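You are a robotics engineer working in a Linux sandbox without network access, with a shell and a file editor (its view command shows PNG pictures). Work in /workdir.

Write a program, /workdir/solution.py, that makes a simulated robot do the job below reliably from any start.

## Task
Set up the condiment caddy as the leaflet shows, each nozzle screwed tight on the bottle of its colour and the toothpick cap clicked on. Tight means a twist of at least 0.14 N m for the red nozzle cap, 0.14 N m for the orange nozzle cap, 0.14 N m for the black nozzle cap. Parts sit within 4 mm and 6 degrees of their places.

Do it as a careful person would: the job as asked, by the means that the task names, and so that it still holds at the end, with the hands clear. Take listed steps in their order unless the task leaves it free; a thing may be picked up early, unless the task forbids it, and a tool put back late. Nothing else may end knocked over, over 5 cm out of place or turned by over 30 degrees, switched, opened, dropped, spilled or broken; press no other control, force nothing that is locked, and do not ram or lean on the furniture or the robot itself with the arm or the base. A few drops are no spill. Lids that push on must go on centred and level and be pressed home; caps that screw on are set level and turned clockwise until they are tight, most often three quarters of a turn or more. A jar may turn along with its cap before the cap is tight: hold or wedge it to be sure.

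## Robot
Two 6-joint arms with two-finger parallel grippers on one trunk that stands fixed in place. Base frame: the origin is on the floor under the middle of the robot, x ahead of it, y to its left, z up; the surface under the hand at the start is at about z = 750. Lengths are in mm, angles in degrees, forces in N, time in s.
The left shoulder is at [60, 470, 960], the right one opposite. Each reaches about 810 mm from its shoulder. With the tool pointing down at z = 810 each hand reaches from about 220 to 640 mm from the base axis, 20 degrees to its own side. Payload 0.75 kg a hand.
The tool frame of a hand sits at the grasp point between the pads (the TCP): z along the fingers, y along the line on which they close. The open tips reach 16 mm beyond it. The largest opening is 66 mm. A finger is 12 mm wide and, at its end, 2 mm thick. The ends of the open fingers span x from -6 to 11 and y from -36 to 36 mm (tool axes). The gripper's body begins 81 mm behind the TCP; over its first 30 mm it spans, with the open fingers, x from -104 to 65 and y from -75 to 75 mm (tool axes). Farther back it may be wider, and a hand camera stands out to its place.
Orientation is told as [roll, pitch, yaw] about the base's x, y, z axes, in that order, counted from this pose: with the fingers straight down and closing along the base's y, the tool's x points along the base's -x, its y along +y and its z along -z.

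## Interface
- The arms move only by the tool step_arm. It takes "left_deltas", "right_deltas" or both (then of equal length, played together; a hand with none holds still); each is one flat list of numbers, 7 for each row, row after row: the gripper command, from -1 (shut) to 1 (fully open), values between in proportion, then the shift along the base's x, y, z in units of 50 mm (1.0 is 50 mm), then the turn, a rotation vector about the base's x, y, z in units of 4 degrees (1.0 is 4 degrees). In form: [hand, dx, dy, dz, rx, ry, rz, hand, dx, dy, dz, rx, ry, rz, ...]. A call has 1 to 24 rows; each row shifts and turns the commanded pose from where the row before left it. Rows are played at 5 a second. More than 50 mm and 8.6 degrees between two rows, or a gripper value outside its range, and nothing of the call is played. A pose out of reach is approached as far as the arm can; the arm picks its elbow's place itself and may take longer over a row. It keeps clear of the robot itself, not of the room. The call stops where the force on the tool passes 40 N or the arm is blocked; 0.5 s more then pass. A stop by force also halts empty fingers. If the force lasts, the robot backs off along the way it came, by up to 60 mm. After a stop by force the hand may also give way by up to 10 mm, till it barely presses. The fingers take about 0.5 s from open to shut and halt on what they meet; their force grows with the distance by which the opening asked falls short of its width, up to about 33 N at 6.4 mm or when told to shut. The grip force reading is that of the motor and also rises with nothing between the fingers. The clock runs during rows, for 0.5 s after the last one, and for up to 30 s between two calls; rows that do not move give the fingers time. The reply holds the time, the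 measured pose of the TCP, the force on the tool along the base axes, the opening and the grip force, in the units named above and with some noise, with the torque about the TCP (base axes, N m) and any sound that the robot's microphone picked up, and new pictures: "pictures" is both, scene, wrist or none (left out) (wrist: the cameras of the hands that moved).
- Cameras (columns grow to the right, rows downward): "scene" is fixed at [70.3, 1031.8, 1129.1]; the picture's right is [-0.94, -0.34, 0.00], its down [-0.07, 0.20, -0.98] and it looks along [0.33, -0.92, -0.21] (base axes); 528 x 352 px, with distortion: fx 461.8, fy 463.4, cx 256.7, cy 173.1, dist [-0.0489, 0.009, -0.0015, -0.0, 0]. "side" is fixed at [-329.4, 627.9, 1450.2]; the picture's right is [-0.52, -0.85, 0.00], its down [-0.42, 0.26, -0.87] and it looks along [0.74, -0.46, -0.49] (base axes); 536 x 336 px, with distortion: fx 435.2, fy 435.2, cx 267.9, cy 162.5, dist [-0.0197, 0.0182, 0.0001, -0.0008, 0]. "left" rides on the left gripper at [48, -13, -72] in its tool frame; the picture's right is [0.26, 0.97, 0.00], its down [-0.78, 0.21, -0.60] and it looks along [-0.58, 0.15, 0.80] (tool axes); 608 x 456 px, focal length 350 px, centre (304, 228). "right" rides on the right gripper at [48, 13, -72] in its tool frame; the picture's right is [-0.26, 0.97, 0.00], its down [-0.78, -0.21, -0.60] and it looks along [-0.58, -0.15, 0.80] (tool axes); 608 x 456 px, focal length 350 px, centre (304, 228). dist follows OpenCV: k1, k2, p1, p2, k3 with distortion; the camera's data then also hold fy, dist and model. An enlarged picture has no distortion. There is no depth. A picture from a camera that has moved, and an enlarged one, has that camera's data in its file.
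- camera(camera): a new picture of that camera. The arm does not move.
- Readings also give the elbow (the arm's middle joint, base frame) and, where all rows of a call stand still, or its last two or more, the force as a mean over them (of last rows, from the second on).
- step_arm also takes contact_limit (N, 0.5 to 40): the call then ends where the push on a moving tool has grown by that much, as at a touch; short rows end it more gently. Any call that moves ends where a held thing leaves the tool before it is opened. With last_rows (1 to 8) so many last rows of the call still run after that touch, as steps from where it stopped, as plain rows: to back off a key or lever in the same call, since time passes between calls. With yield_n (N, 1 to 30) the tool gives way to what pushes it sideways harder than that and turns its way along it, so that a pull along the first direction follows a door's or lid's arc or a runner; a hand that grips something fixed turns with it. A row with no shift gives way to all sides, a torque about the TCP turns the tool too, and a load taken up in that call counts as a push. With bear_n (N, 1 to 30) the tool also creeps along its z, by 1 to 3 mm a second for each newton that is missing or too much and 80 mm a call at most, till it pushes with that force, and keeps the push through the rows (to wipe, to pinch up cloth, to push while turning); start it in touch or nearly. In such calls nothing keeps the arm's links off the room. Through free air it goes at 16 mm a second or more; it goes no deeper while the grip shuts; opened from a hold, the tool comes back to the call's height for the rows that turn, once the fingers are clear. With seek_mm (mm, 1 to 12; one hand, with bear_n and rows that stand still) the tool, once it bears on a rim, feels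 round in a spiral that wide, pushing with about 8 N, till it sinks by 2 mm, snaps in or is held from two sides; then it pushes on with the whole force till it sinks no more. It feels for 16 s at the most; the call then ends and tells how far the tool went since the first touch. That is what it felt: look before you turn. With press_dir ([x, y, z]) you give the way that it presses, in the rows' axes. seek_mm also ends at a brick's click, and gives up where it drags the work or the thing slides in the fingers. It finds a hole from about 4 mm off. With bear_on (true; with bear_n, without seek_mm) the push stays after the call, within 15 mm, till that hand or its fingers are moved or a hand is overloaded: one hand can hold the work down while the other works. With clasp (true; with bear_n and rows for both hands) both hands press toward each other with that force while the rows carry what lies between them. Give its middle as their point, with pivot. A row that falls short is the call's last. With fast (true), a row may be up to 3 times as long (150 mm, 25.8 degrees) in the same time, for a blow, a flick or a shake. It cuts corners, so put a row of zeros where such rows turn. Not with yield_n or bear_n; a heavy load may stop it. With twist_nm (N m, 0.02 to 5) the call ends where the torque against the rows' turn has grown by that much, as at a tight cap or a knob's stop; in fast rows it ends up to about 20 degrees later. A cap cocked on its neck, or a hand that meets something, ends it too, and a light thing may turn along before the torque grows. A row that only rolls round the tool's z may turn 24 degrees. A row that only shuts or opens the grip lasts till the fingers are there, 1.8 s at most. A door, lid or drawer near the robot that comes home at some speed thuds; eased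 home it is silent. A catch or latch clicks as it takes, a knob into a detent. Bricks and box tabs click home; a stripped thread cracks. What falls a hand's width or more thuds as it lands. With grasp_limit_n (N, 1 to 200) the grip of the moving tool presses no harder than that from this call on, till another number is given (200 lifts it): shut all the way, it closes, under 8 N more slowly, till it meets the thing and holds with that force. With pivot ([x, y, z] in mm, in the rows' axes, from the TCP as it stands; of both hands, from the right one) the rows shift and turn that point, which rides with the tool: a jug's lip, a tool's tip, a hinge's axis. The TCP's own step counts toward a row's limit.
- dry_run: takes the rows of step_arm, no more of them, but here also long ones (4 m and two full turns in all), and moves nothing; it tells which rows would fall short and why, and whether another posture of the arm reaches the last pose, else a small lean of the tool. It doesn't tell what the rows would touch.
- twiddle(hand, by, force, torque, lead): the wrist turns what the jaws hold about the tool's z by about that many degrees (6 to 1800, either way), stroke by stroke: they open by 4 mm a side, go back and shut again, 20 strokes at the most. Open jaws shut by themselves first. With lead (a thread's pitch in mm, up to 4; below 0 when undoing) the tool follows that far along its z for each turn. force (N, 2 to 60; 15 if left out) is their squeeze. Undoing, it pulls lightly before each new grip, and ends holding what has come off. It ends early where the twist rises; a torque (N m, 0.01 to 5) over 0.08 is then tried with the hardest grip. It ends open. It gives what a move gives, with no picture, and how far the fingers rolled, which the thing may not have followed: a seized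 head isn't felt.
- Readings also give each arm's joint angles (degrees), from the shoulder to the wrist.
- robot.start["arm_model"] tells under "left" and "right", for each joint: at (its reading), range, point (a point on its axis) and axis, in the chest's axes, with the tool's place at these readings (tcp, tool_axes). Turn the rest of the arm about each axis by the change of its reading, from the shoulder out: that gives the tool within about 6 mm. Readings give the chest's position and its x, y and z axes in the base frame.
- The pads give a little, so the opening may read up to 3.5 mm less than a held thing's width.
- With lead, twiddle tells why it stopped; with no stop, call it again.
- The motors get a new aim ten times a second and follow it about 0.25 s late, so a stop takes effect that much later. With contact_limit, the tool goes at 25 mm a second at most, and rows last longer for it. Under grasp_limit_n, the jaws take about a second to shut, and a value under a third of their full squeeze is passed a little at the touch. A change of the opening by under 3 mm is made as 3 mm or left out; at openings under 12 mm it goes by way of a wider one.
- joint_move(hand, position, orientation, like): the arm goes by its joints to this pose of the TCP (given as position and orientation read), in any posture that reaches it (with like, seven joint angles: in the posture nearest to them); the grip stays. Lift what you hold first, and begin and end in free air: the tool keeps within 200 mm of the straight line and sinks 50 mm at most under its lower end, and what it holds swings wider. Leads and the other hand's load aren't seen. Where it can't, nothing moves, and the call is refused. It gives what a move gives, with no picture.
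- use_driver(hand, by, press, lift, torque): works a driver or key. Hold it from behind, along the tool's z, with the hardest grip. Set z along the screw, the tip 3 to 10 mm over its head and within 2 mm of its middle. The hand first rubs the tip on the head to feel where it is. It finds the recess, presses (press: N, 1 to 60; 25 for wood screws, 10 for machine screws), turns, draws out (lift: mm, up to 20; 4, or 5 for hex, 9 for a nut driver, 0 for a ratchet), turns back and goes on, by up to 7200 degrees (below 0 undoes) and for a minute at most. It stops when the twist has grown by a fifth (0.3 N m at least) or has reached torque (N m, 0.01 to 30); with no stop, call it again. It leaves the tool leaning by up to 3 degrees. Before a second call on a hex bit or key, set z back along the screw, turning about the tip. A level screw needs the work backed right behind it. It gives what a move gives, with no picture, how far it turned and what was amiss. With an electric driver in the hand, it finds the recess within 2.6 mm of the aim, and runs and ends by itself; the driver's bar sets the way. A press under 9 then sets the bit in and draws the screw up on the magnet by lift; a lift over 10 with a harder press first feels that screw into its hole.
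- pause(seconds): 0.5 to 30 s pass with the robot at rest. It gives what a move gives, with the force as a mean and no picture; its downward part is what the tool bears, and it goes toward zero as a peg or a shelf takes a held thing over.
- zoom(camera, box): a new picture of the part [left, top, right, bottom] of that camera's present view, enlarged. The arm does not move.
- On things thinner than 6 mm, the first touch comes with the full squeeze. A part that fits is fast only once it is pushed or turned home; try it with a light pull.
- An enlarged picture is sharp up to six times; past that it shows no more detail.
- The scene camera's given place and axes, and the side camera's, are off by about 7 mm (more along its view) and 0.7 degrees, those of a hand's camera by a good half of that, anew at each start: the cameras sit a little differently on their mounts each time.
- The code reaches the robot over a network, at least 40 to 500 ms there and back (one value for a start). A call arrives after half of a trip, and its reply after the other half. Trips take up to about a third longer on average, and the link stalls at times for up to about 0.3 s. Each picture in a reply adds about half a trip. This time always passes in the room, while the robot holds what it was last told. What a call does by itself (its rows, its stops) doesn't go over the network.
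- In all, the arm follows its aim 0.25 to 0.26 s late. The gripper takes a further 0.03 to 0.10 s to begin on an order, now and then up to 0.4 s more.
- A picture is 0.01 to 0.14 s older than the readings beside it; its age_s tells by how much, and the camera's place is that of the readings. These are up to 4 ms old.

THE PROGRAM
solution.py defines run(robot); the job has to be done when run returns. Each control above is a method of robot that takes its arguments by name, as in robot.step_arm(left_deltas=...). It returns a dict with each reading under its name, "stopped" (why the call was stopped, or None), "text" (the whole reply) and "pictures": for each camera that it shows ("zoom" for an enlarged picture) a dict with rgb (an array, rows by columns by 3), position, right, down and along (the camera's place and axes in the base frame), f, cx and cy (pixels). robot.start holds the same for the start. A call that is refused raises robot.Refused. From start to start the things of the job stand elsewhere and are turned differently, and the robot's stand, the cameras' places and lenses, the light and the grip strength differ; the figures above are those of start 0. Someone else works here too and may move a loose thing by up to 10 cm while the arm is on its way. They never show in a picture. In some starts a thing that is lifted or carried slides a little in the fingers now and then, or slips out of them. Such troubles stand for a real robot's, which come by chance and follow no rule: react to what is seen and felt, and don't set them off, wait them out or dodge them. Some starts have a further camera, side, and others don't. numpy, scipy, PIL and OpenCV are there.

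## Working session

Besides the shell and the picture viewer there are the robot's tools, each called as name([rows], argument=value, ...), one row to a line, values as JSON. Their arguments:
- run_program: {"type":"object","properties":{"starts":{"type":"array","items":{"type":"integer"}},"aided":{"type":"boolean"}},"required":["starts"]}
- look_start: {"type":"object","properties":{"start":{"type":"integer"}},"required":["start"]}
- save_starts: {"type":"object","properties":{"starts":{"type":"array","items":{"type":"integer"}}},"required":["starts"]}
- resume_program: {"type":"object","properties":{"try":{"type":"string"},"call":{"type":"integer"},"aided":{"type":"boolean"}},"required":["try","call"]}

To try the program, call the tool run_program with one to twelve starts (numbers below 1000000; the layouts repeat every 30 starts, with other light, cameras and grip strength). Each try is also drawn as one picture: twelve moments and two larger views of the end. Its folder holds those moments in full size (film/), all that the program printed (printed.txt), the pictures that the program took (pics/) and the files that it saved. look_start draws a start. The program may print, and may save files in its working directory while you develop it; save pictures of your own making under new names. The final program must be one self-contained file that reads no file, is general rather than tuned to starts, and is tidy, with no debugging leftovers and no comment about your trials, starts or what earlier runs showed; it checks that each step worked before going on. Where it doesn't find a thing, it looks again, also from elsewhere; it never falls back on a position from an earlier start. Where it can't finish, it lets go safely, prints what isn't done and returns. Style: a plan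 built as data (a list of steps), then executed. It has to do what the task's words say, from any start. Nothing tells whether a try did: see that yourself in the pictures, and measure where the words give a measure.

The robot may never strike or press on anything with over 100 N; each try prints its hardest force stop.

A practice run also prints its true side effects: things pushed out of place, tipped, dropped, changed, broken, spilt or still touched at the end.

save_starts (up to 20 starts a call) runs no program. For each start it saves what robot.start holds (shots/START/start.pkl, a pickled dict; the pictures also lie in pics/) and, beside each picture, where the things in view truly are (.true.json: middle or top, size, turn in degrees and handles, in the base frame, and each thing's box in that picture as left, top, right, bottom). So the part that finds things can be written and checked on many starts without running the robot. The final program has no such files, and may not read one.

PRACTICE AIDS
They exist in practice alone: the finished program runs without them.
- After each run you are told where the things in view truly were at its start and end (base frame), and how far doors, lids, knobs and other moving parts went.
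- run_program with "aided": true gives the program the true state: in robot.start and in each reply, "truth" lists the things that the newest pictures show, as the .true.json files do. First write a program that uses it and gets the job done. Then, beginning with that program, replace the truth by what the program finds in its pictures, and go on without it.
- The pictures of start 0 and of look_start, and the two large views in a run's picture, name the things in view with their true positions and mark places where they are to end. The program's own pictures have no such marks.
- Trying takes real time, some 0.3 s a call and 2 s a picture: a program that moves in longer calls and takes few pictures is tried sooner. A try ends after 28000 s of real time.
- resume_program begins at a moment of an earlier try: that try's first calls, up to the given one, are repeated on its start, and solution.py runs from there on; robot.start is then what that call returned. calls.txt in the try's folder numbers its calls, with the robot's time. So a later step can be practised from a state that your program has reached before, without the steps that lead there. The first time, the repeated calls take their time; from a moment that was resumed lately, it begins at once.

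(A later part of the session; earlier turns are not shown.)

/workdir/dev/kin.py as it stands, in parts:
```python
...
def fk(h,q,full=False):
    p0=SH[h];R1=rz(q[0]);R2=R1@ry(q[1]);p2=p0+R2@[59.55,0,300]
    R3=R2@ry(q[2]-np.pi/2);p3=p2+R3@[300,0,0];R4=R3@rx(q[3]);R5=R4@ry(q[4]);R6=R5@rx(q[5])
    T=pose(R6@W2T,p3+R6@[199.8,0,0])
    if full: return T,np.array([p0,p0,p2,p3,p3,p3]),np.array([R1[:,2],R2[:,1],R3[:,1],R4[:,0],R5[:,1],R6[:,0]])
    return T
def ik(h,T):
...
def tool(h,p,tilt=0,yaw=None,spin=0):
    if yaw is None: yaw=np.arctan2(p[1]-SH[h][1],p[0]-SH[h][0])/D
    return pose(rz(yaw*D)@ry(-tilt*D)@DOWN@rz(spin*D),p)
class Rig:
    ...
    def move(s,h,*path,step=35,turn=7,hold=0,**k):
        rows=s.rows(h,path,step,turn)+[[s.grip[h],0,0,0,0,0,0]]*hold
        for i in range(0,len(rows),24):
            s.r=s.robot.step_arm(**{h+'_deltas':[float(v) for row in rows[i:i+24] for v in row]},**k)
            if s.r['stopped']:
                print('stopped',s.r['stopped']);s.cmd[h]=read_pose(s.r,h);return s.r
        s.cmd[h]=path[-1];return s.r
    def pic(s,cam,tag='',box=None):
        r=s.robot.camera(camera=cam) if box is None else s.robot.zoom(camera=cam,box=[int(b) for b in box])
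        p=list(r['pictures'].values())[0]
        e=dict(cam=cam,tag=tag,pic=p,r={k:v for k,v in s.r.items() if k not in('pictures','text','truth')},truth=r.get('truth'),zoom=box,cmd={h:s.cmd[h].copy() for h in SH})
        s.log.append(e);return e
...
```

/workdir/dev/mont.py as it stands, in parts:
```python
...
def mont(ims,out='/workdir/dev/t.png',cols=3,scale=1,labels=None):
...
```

View /workdir/dev/t.png

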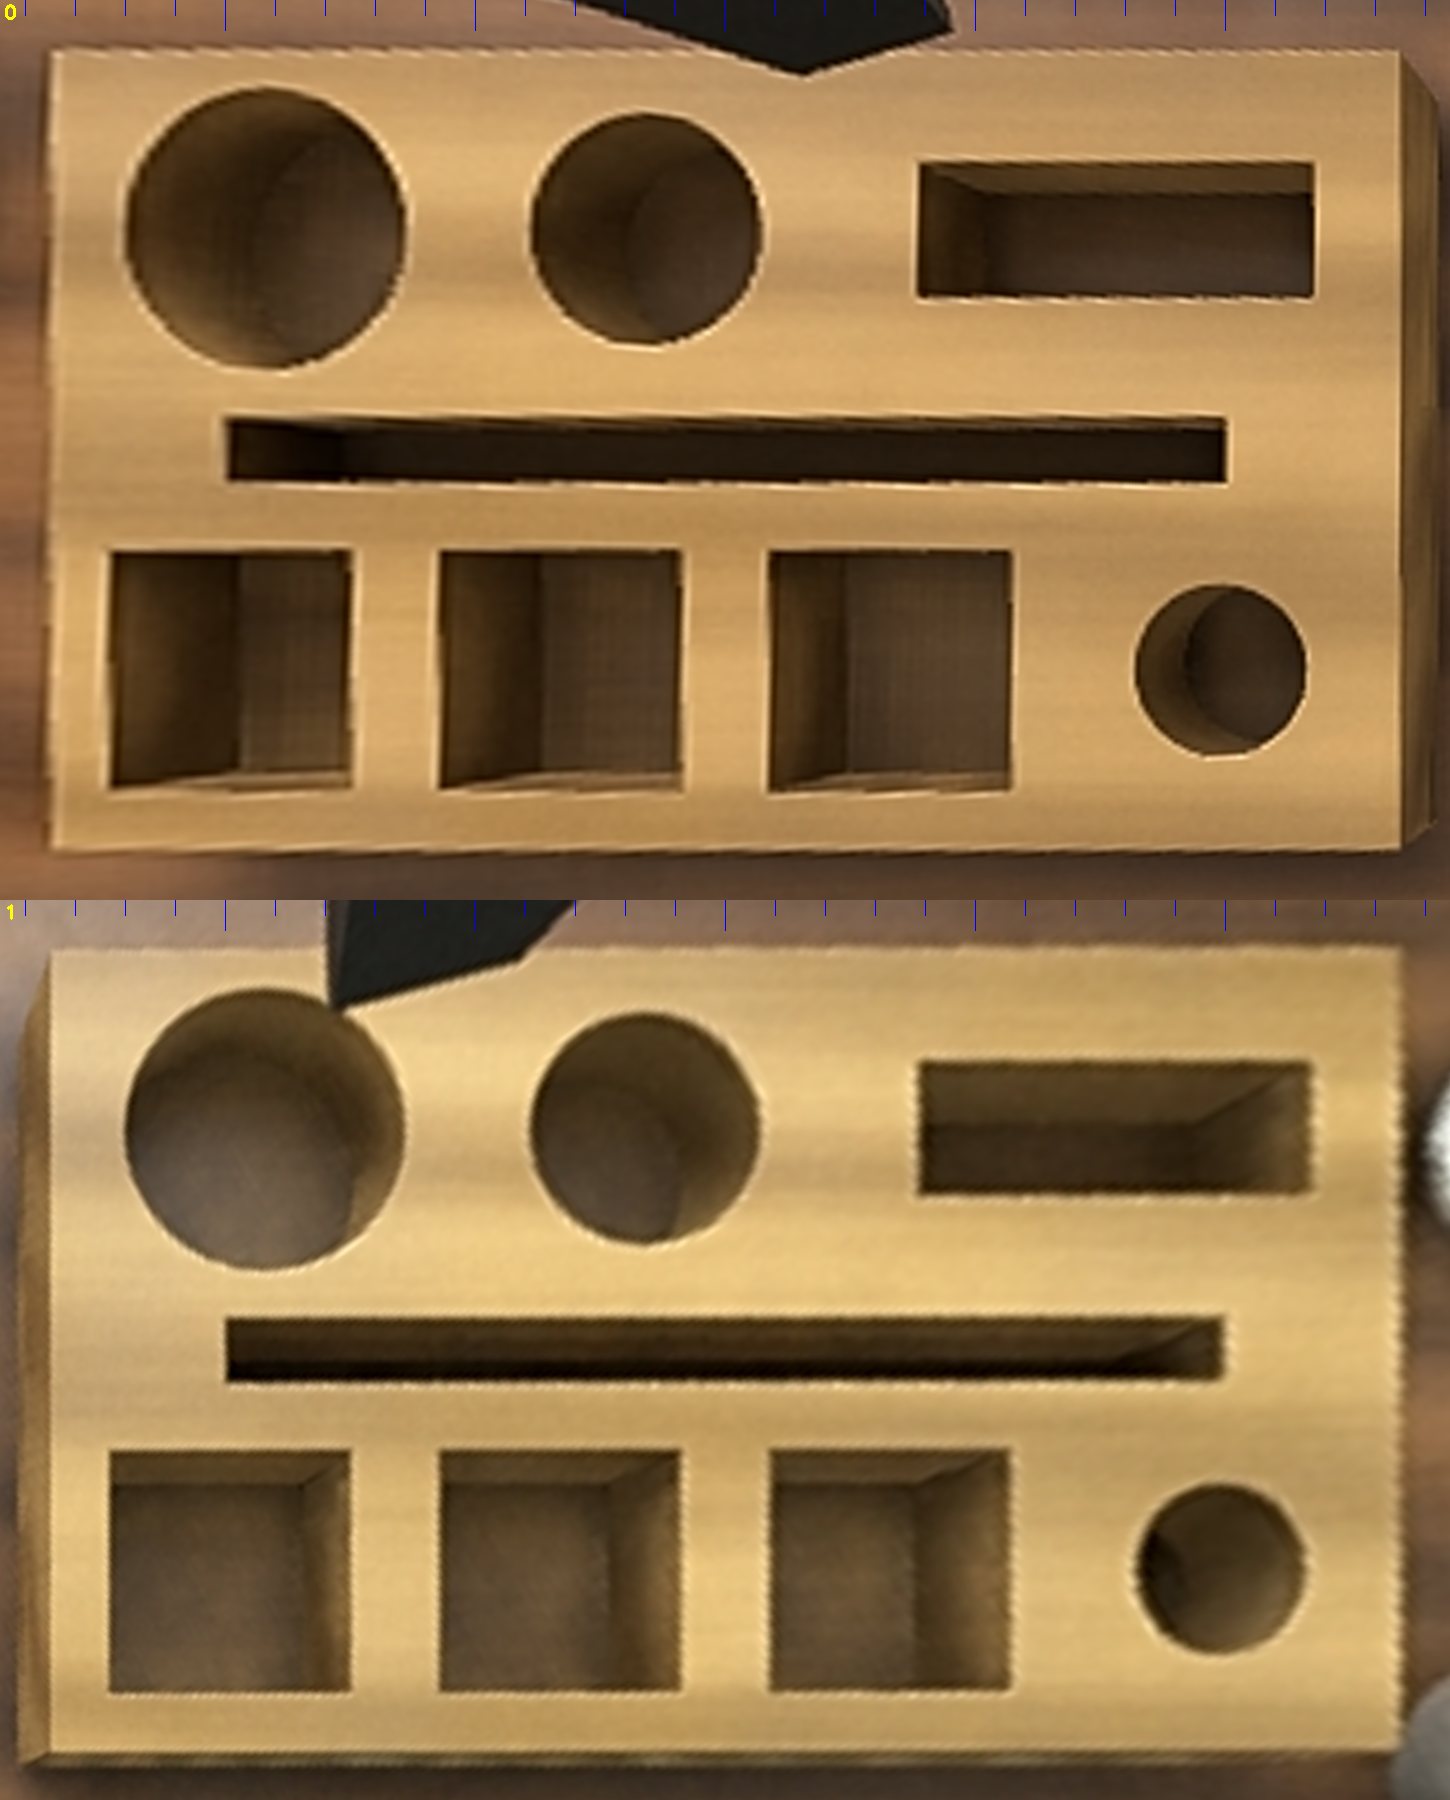

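```bash
cd /workdir/dev; tail -22 ../runs/007_start5/calls.txt | cut -c1-100; cat > load.py <<'E'
import glob,json,cv2,numpy as np
def pics(run):
    out=[]
    for f in sorted(glob.glob(f'/workdir/runs/{run}/pics/*.png')):
        j=json.load(open(f[:-4]+'.json'));j={k:np.array(v) if isinstance(v,list) else v for k,v in j.items()};j['rgb']=cv2.imread(f)[:,:,::-1];j['name']=f.split('/')[-1][:-4];out.append(j)
    return out
E
python3 -c "
from load import *;from mont import *
L=pics('007_start5')[4:];print(len(L))
mont([e['rgb'] for e in L[:24]],cols=4,scale=.7)
mont([e['rgb'] for e in L[24:]],out='t2.png',cols=4,scale=.7,labels=range(24,68))
"
```

```text
111 289.9 s step_arm
112 290.1 s zoom
113 293.4 s step_arm
114 293.6 s zoom
115 297.3 s step_arm
116 297.4 s zoom
117 302.4 s step_arm
118 307.8 s step_arm
119 310.3 s step_arm
120 310.5 s zoom
121 316.0 s step_arm
122 317.5 s step_arm
123 317.6 s zoom
124 320.3 s step_arm
125 320.5 s zoom
126 323.9 s step_arm
127 324.0 s zoom
128 326.8 s step_arm
129 326.9 s zoom
130 330.6 s step_arm
131 330.8 s zoom
132 334.2 s step_arm
52
```

View /workdir/dev/t.png

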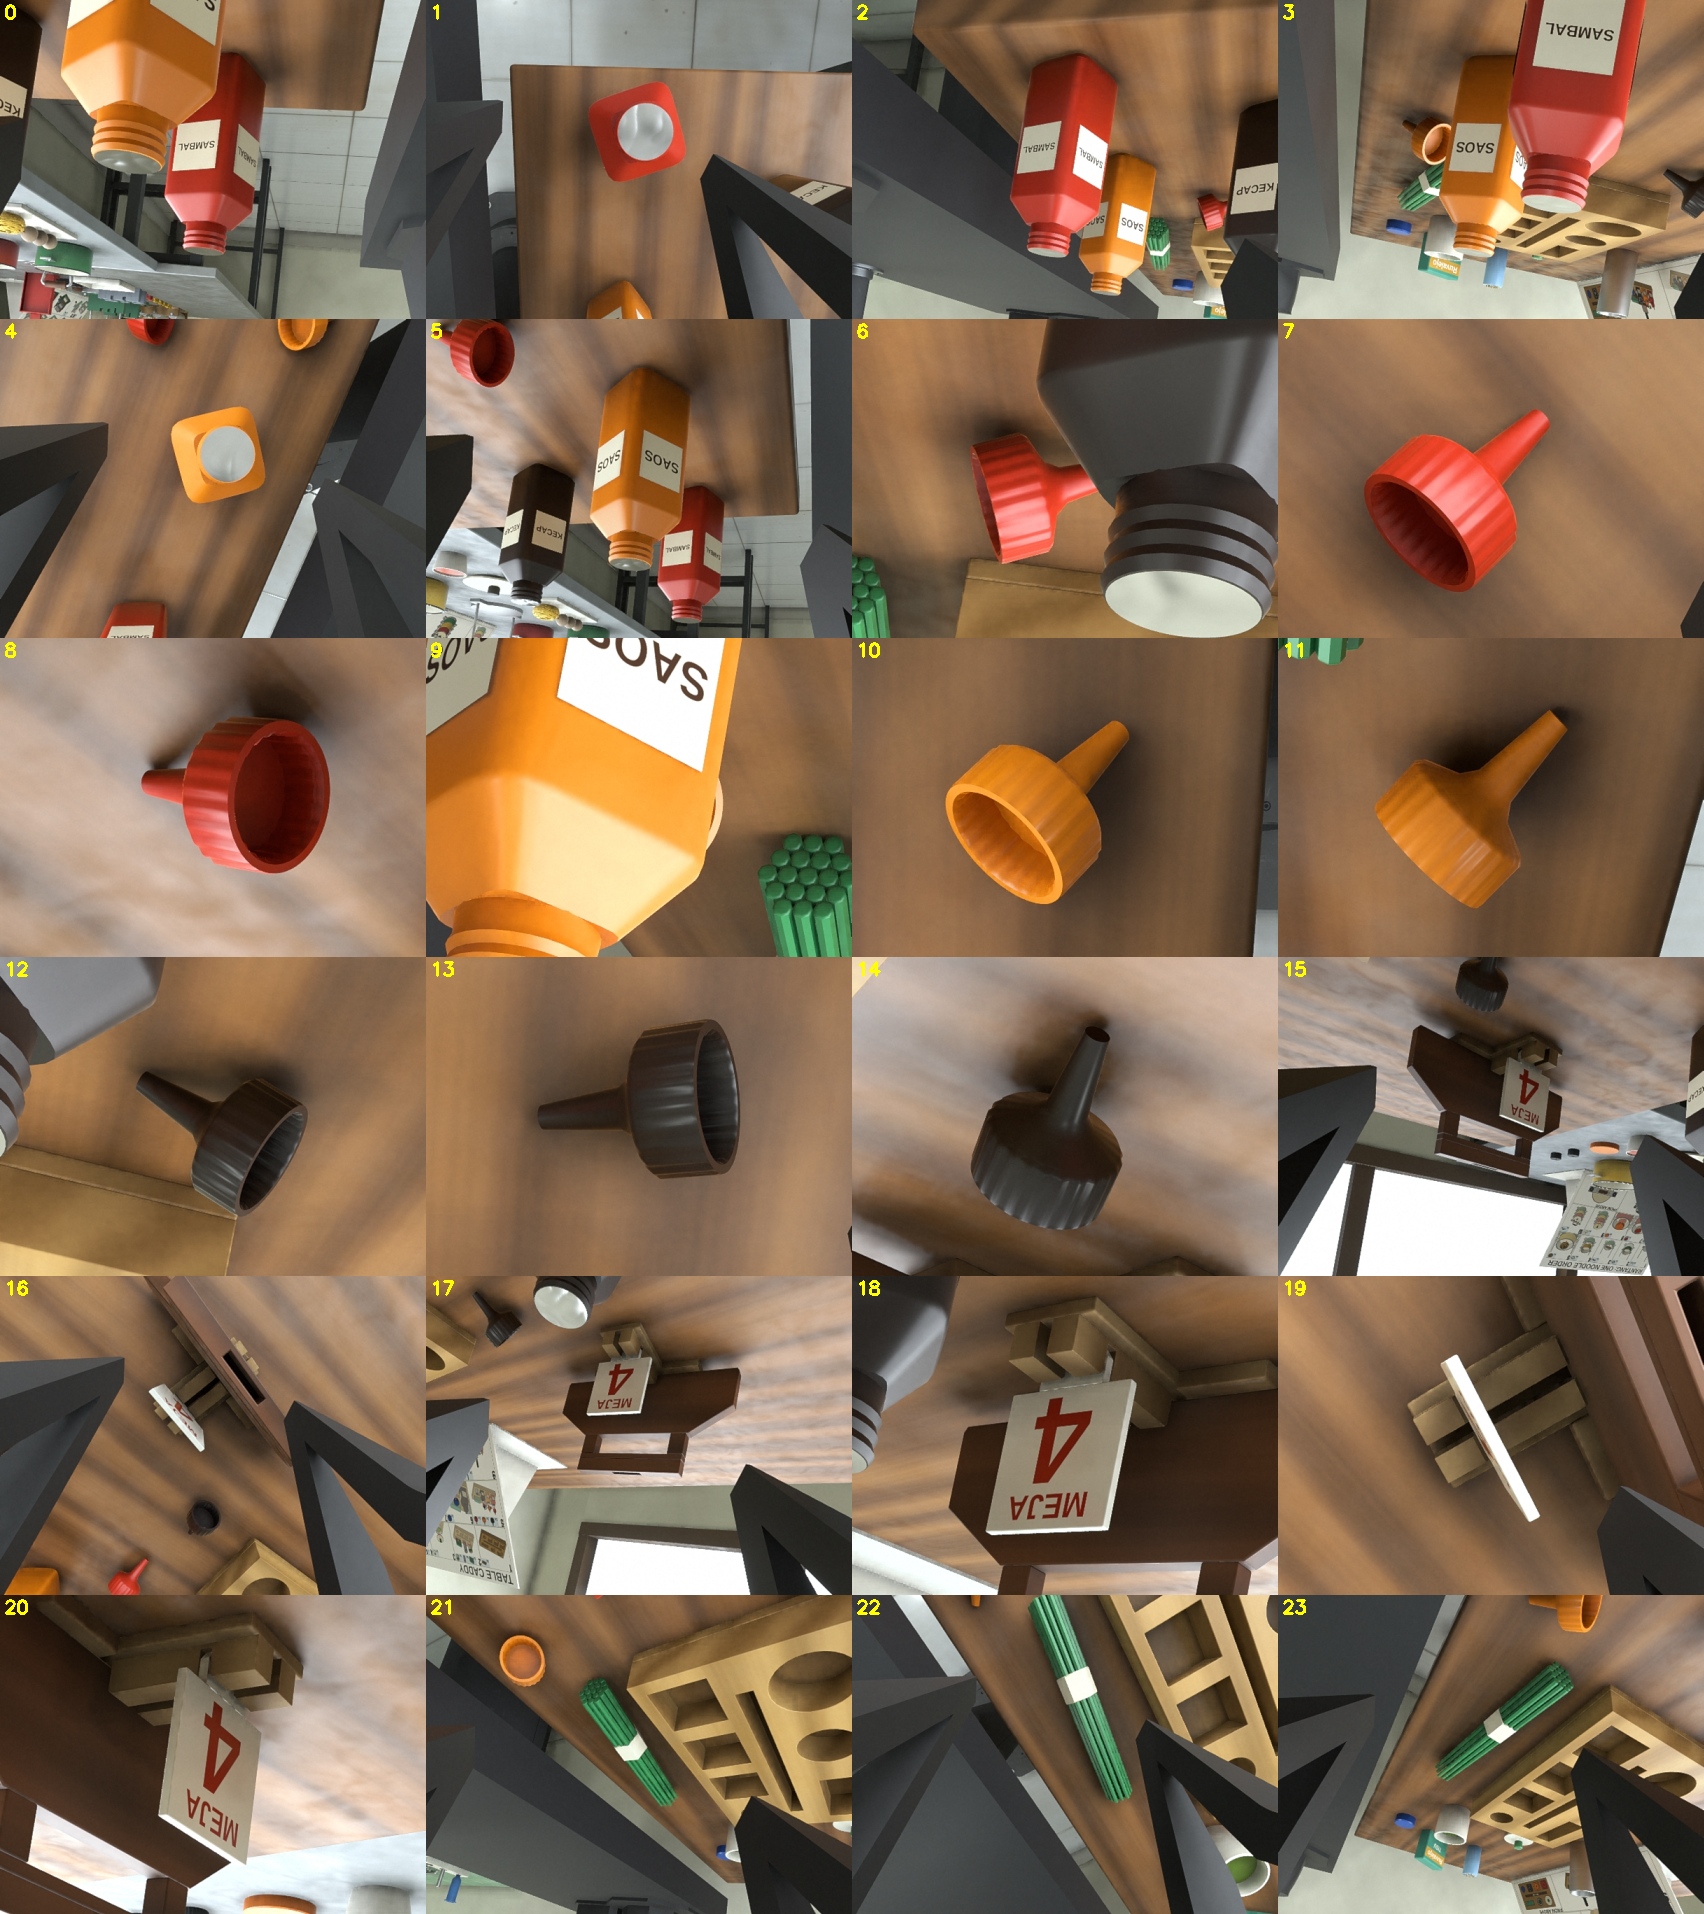

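View /workdir/dev/t2.png

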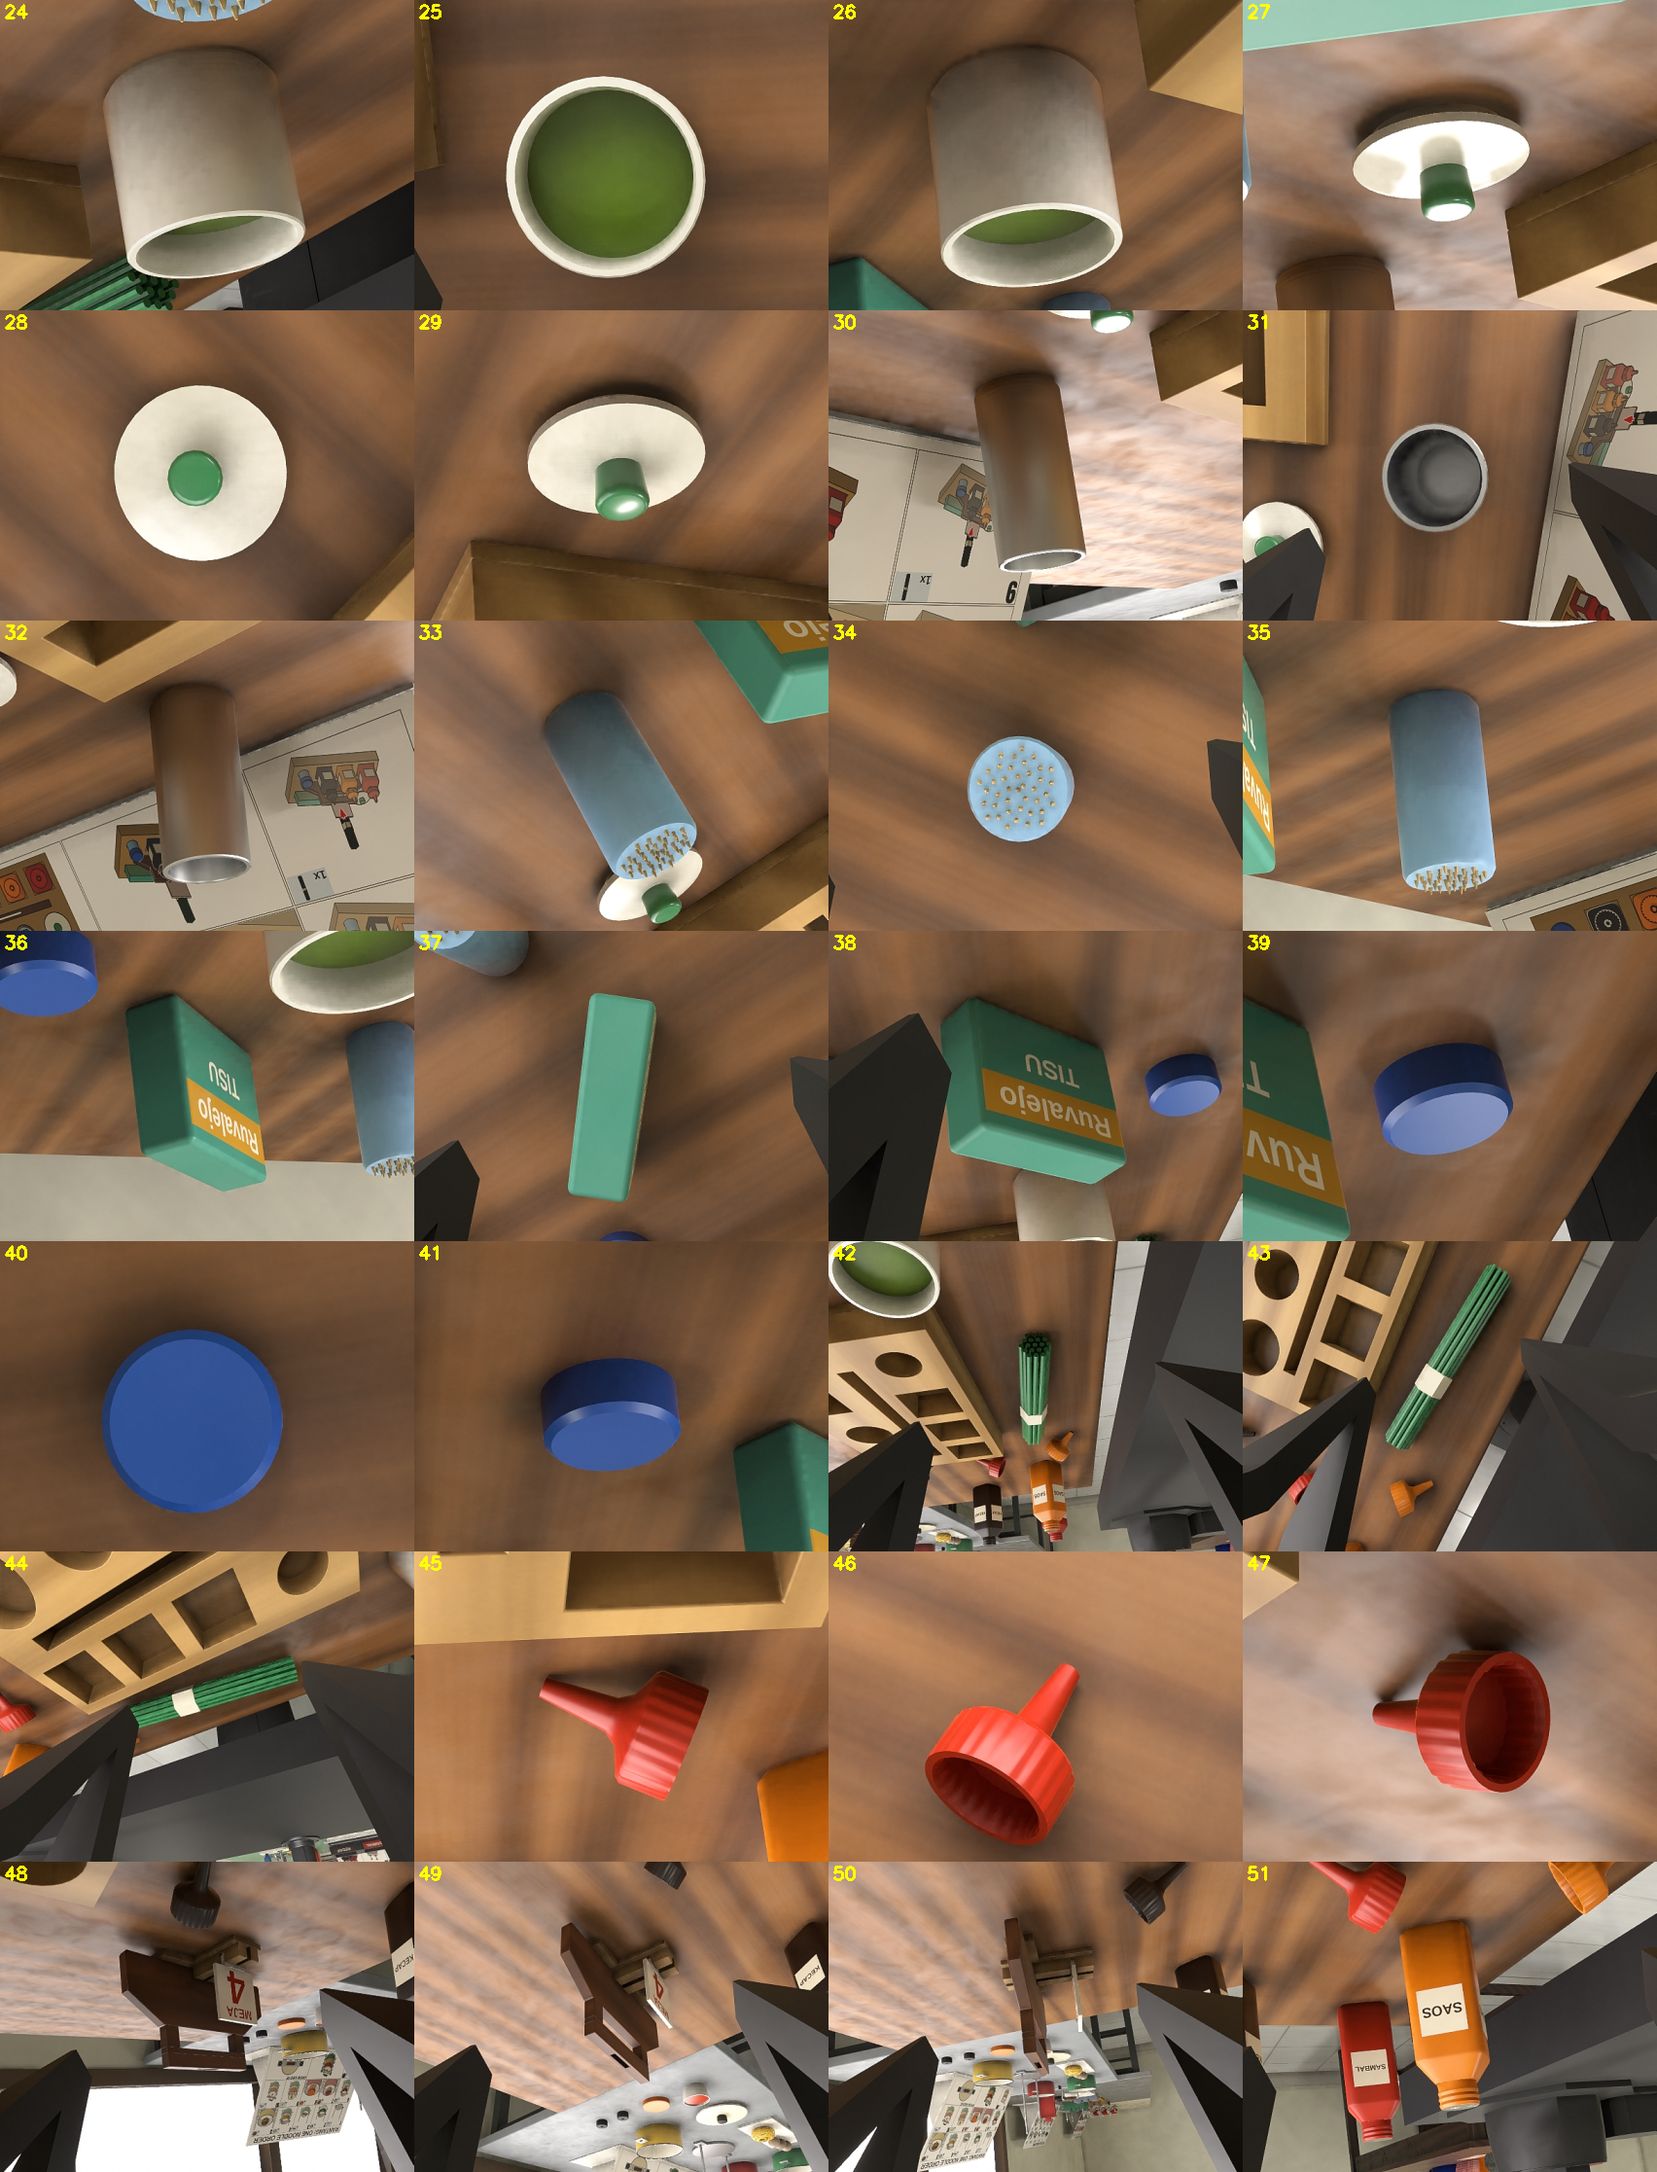

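View /workdir/runs/007_start5/film.png

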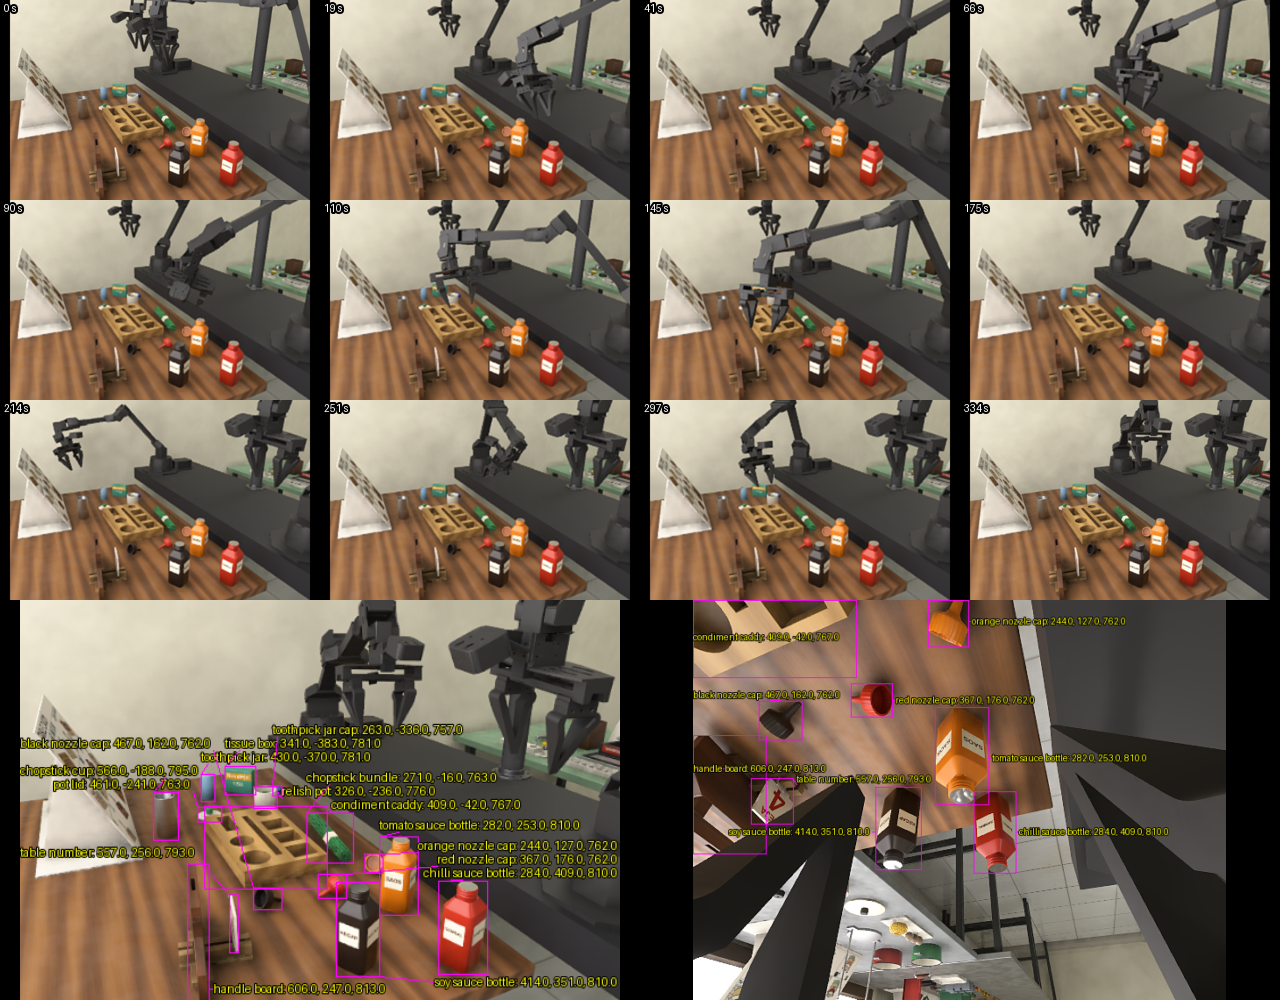

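```bash
cd /workdir; cat > solution.py <<'E'
import sys,pickle;sys.path.insert(0,'/workdir/dev')
from kin import *
from errm import cam0
def run(robot):
    g=Rig(robot)
    def go(h,T):
        q=ik(h,T);q0=ik(h,g.cmd[h]);g.move(h,*[fk(h,q0+(q-q0)*t) for t in np.linspace(0,1,6)[1:]],hold=3)
    go('right',tool('right',[350,-250,990]))
    go('left',tool('left',[350,150,1000],54,-75))
    for tilt,yaw in[(0,0),(0,90),(0,180),(0,-45),(0,-90),(0,45),(75,60)]:
        go('right',tool('right',[350,-170,960],tilt,yaw));g.pic('left','grip');g.pic('left','gripz',[200,110,400,260])
    go('right',tool('right',[350,-250,990]))
    for yaw in(-130,-150,-110):
        go('left',tool('left',[380,150,1020],35,yaw));g.pic('left','deck')
    go('left',tool('left',[380,150,1020],60,-130));g.pic('left','deck')
    pickle.dump(g.log,open('log.pkl','wb'))
E
```

```text
(no output)
```

run_program(starts=[5])

```text
start 5: the program ran to its end; ended at 65 s after 34 calls; force stops 0; side effects: none; picture: runs/008_start5/film.png
truly, at the start (base frame, mm): condiment caddy middle [409.0, -42.0, 767.0], turned -90.0 degrees; handle board middle [606.0, 247.0, 813.0], turned -101.0 degrees; table number middle [557.0, 256.0, 793.0], turned -101.0 degrees; chilli sauce bottle middle [284.0, 409.0, 810.0], turned -161.0 degrees; tomato sauce bottle middle [282.0, 253.0, 810.0], turned -144.0 degrees; soy sauce bottle middle [414.0, 351.0, 810.0], turned -151.0 degrees; relish pot middle [326.0, -236.0, 776.0], turned -75.0 degrees; pot lid middle [461.0, -241.0, 763.0], turned 25.0 degrees; chopstick cup middle [566.0, -188.0, 795.0], turned -22.0 degrees; chopstick bundle middle [271.0, -16.0, 763.0], turned 172.0 degrees; toothpick jar middle [430.0, -370.0,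 781.0], turned 12.0 degrees; tissue box middle [341.0, -383.0, 781.0], turned -40.0 degrees; red nozzle cap middle [367.0, 176.0, 762.0], turned -5.0 degrees; orange nozzle cap middle [244.0, 127.0, 762.0], turned -136.0 degrees; black nozzle cap middle [467.0, 162.0, 762.0], turned -167.0 degrees; toothpick jar cap middle [263.0, -336.0, 757.0], turned 98.0 degrees
truly, at the end (base frame, mm): condiment caddy middle [409.0, -42.0, 767.0], turned -90.0 degrees; handle board middle [606.0, 247.0, 813.0], turned -101.0 degrees; table number middle [557.0, 256.0, 793.0], turned -101.0 degrees; chilli sauce bottle middle [284.0, 409.0, 810.0], turned -161.0 degrees; tomato sauce bottle middle [282.0, 253.0, 810.0], turned -144.0 degrees; soy sauce bottle middle [414.0, 351.0, 810.0], turned -151.0 degrees; relish pot middle [326.0, -236.0, 776.0], turned -75.0 degrees; pot lid middle [461.0, -241.0, 763.0], turned 25.0 degrees; chopstick cup middle [566.0, -188.0, 795.0], turned -22.0 degrees; chopstick bundle middle [271.0, -16.0, 763.0], turned 172.0 degrees; toothpick jar middle [430.0, -370.0, 781.0], turned 12.0 degrees; tissue box middle [341.0, -383.0, 781.0], turned -40.0 degrees; red nozzle cap middle [367.0, 176.0, 762.0], turned -5.0 degrees; orange nozzle cap middle [244.0, 127.0, 762.0], turned -136.0 degrees; black nozzle cap middle [467.0, 162.0, 762.0], turned -167.0 degrees; toothpick jar cap middle [263.0, -336.0, 757.0], turned 98.0 degrees
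```

```bash
cd /workdir/dev; cat ../runs/008_start5/printed.txt|head; python3 -c "
import pickle;from mont import *;from kin import *
L=pickle.load(open('../runs/008_start5/log.pkl','rb'));print(len(L))
I=[0,2,4,6,8,12,1,3,5,14,15,17]
mont([L[i]['pic']['rgb'][::-1,::-1] for i in I],cols=3,labels=I)
"
```

```text
18
```

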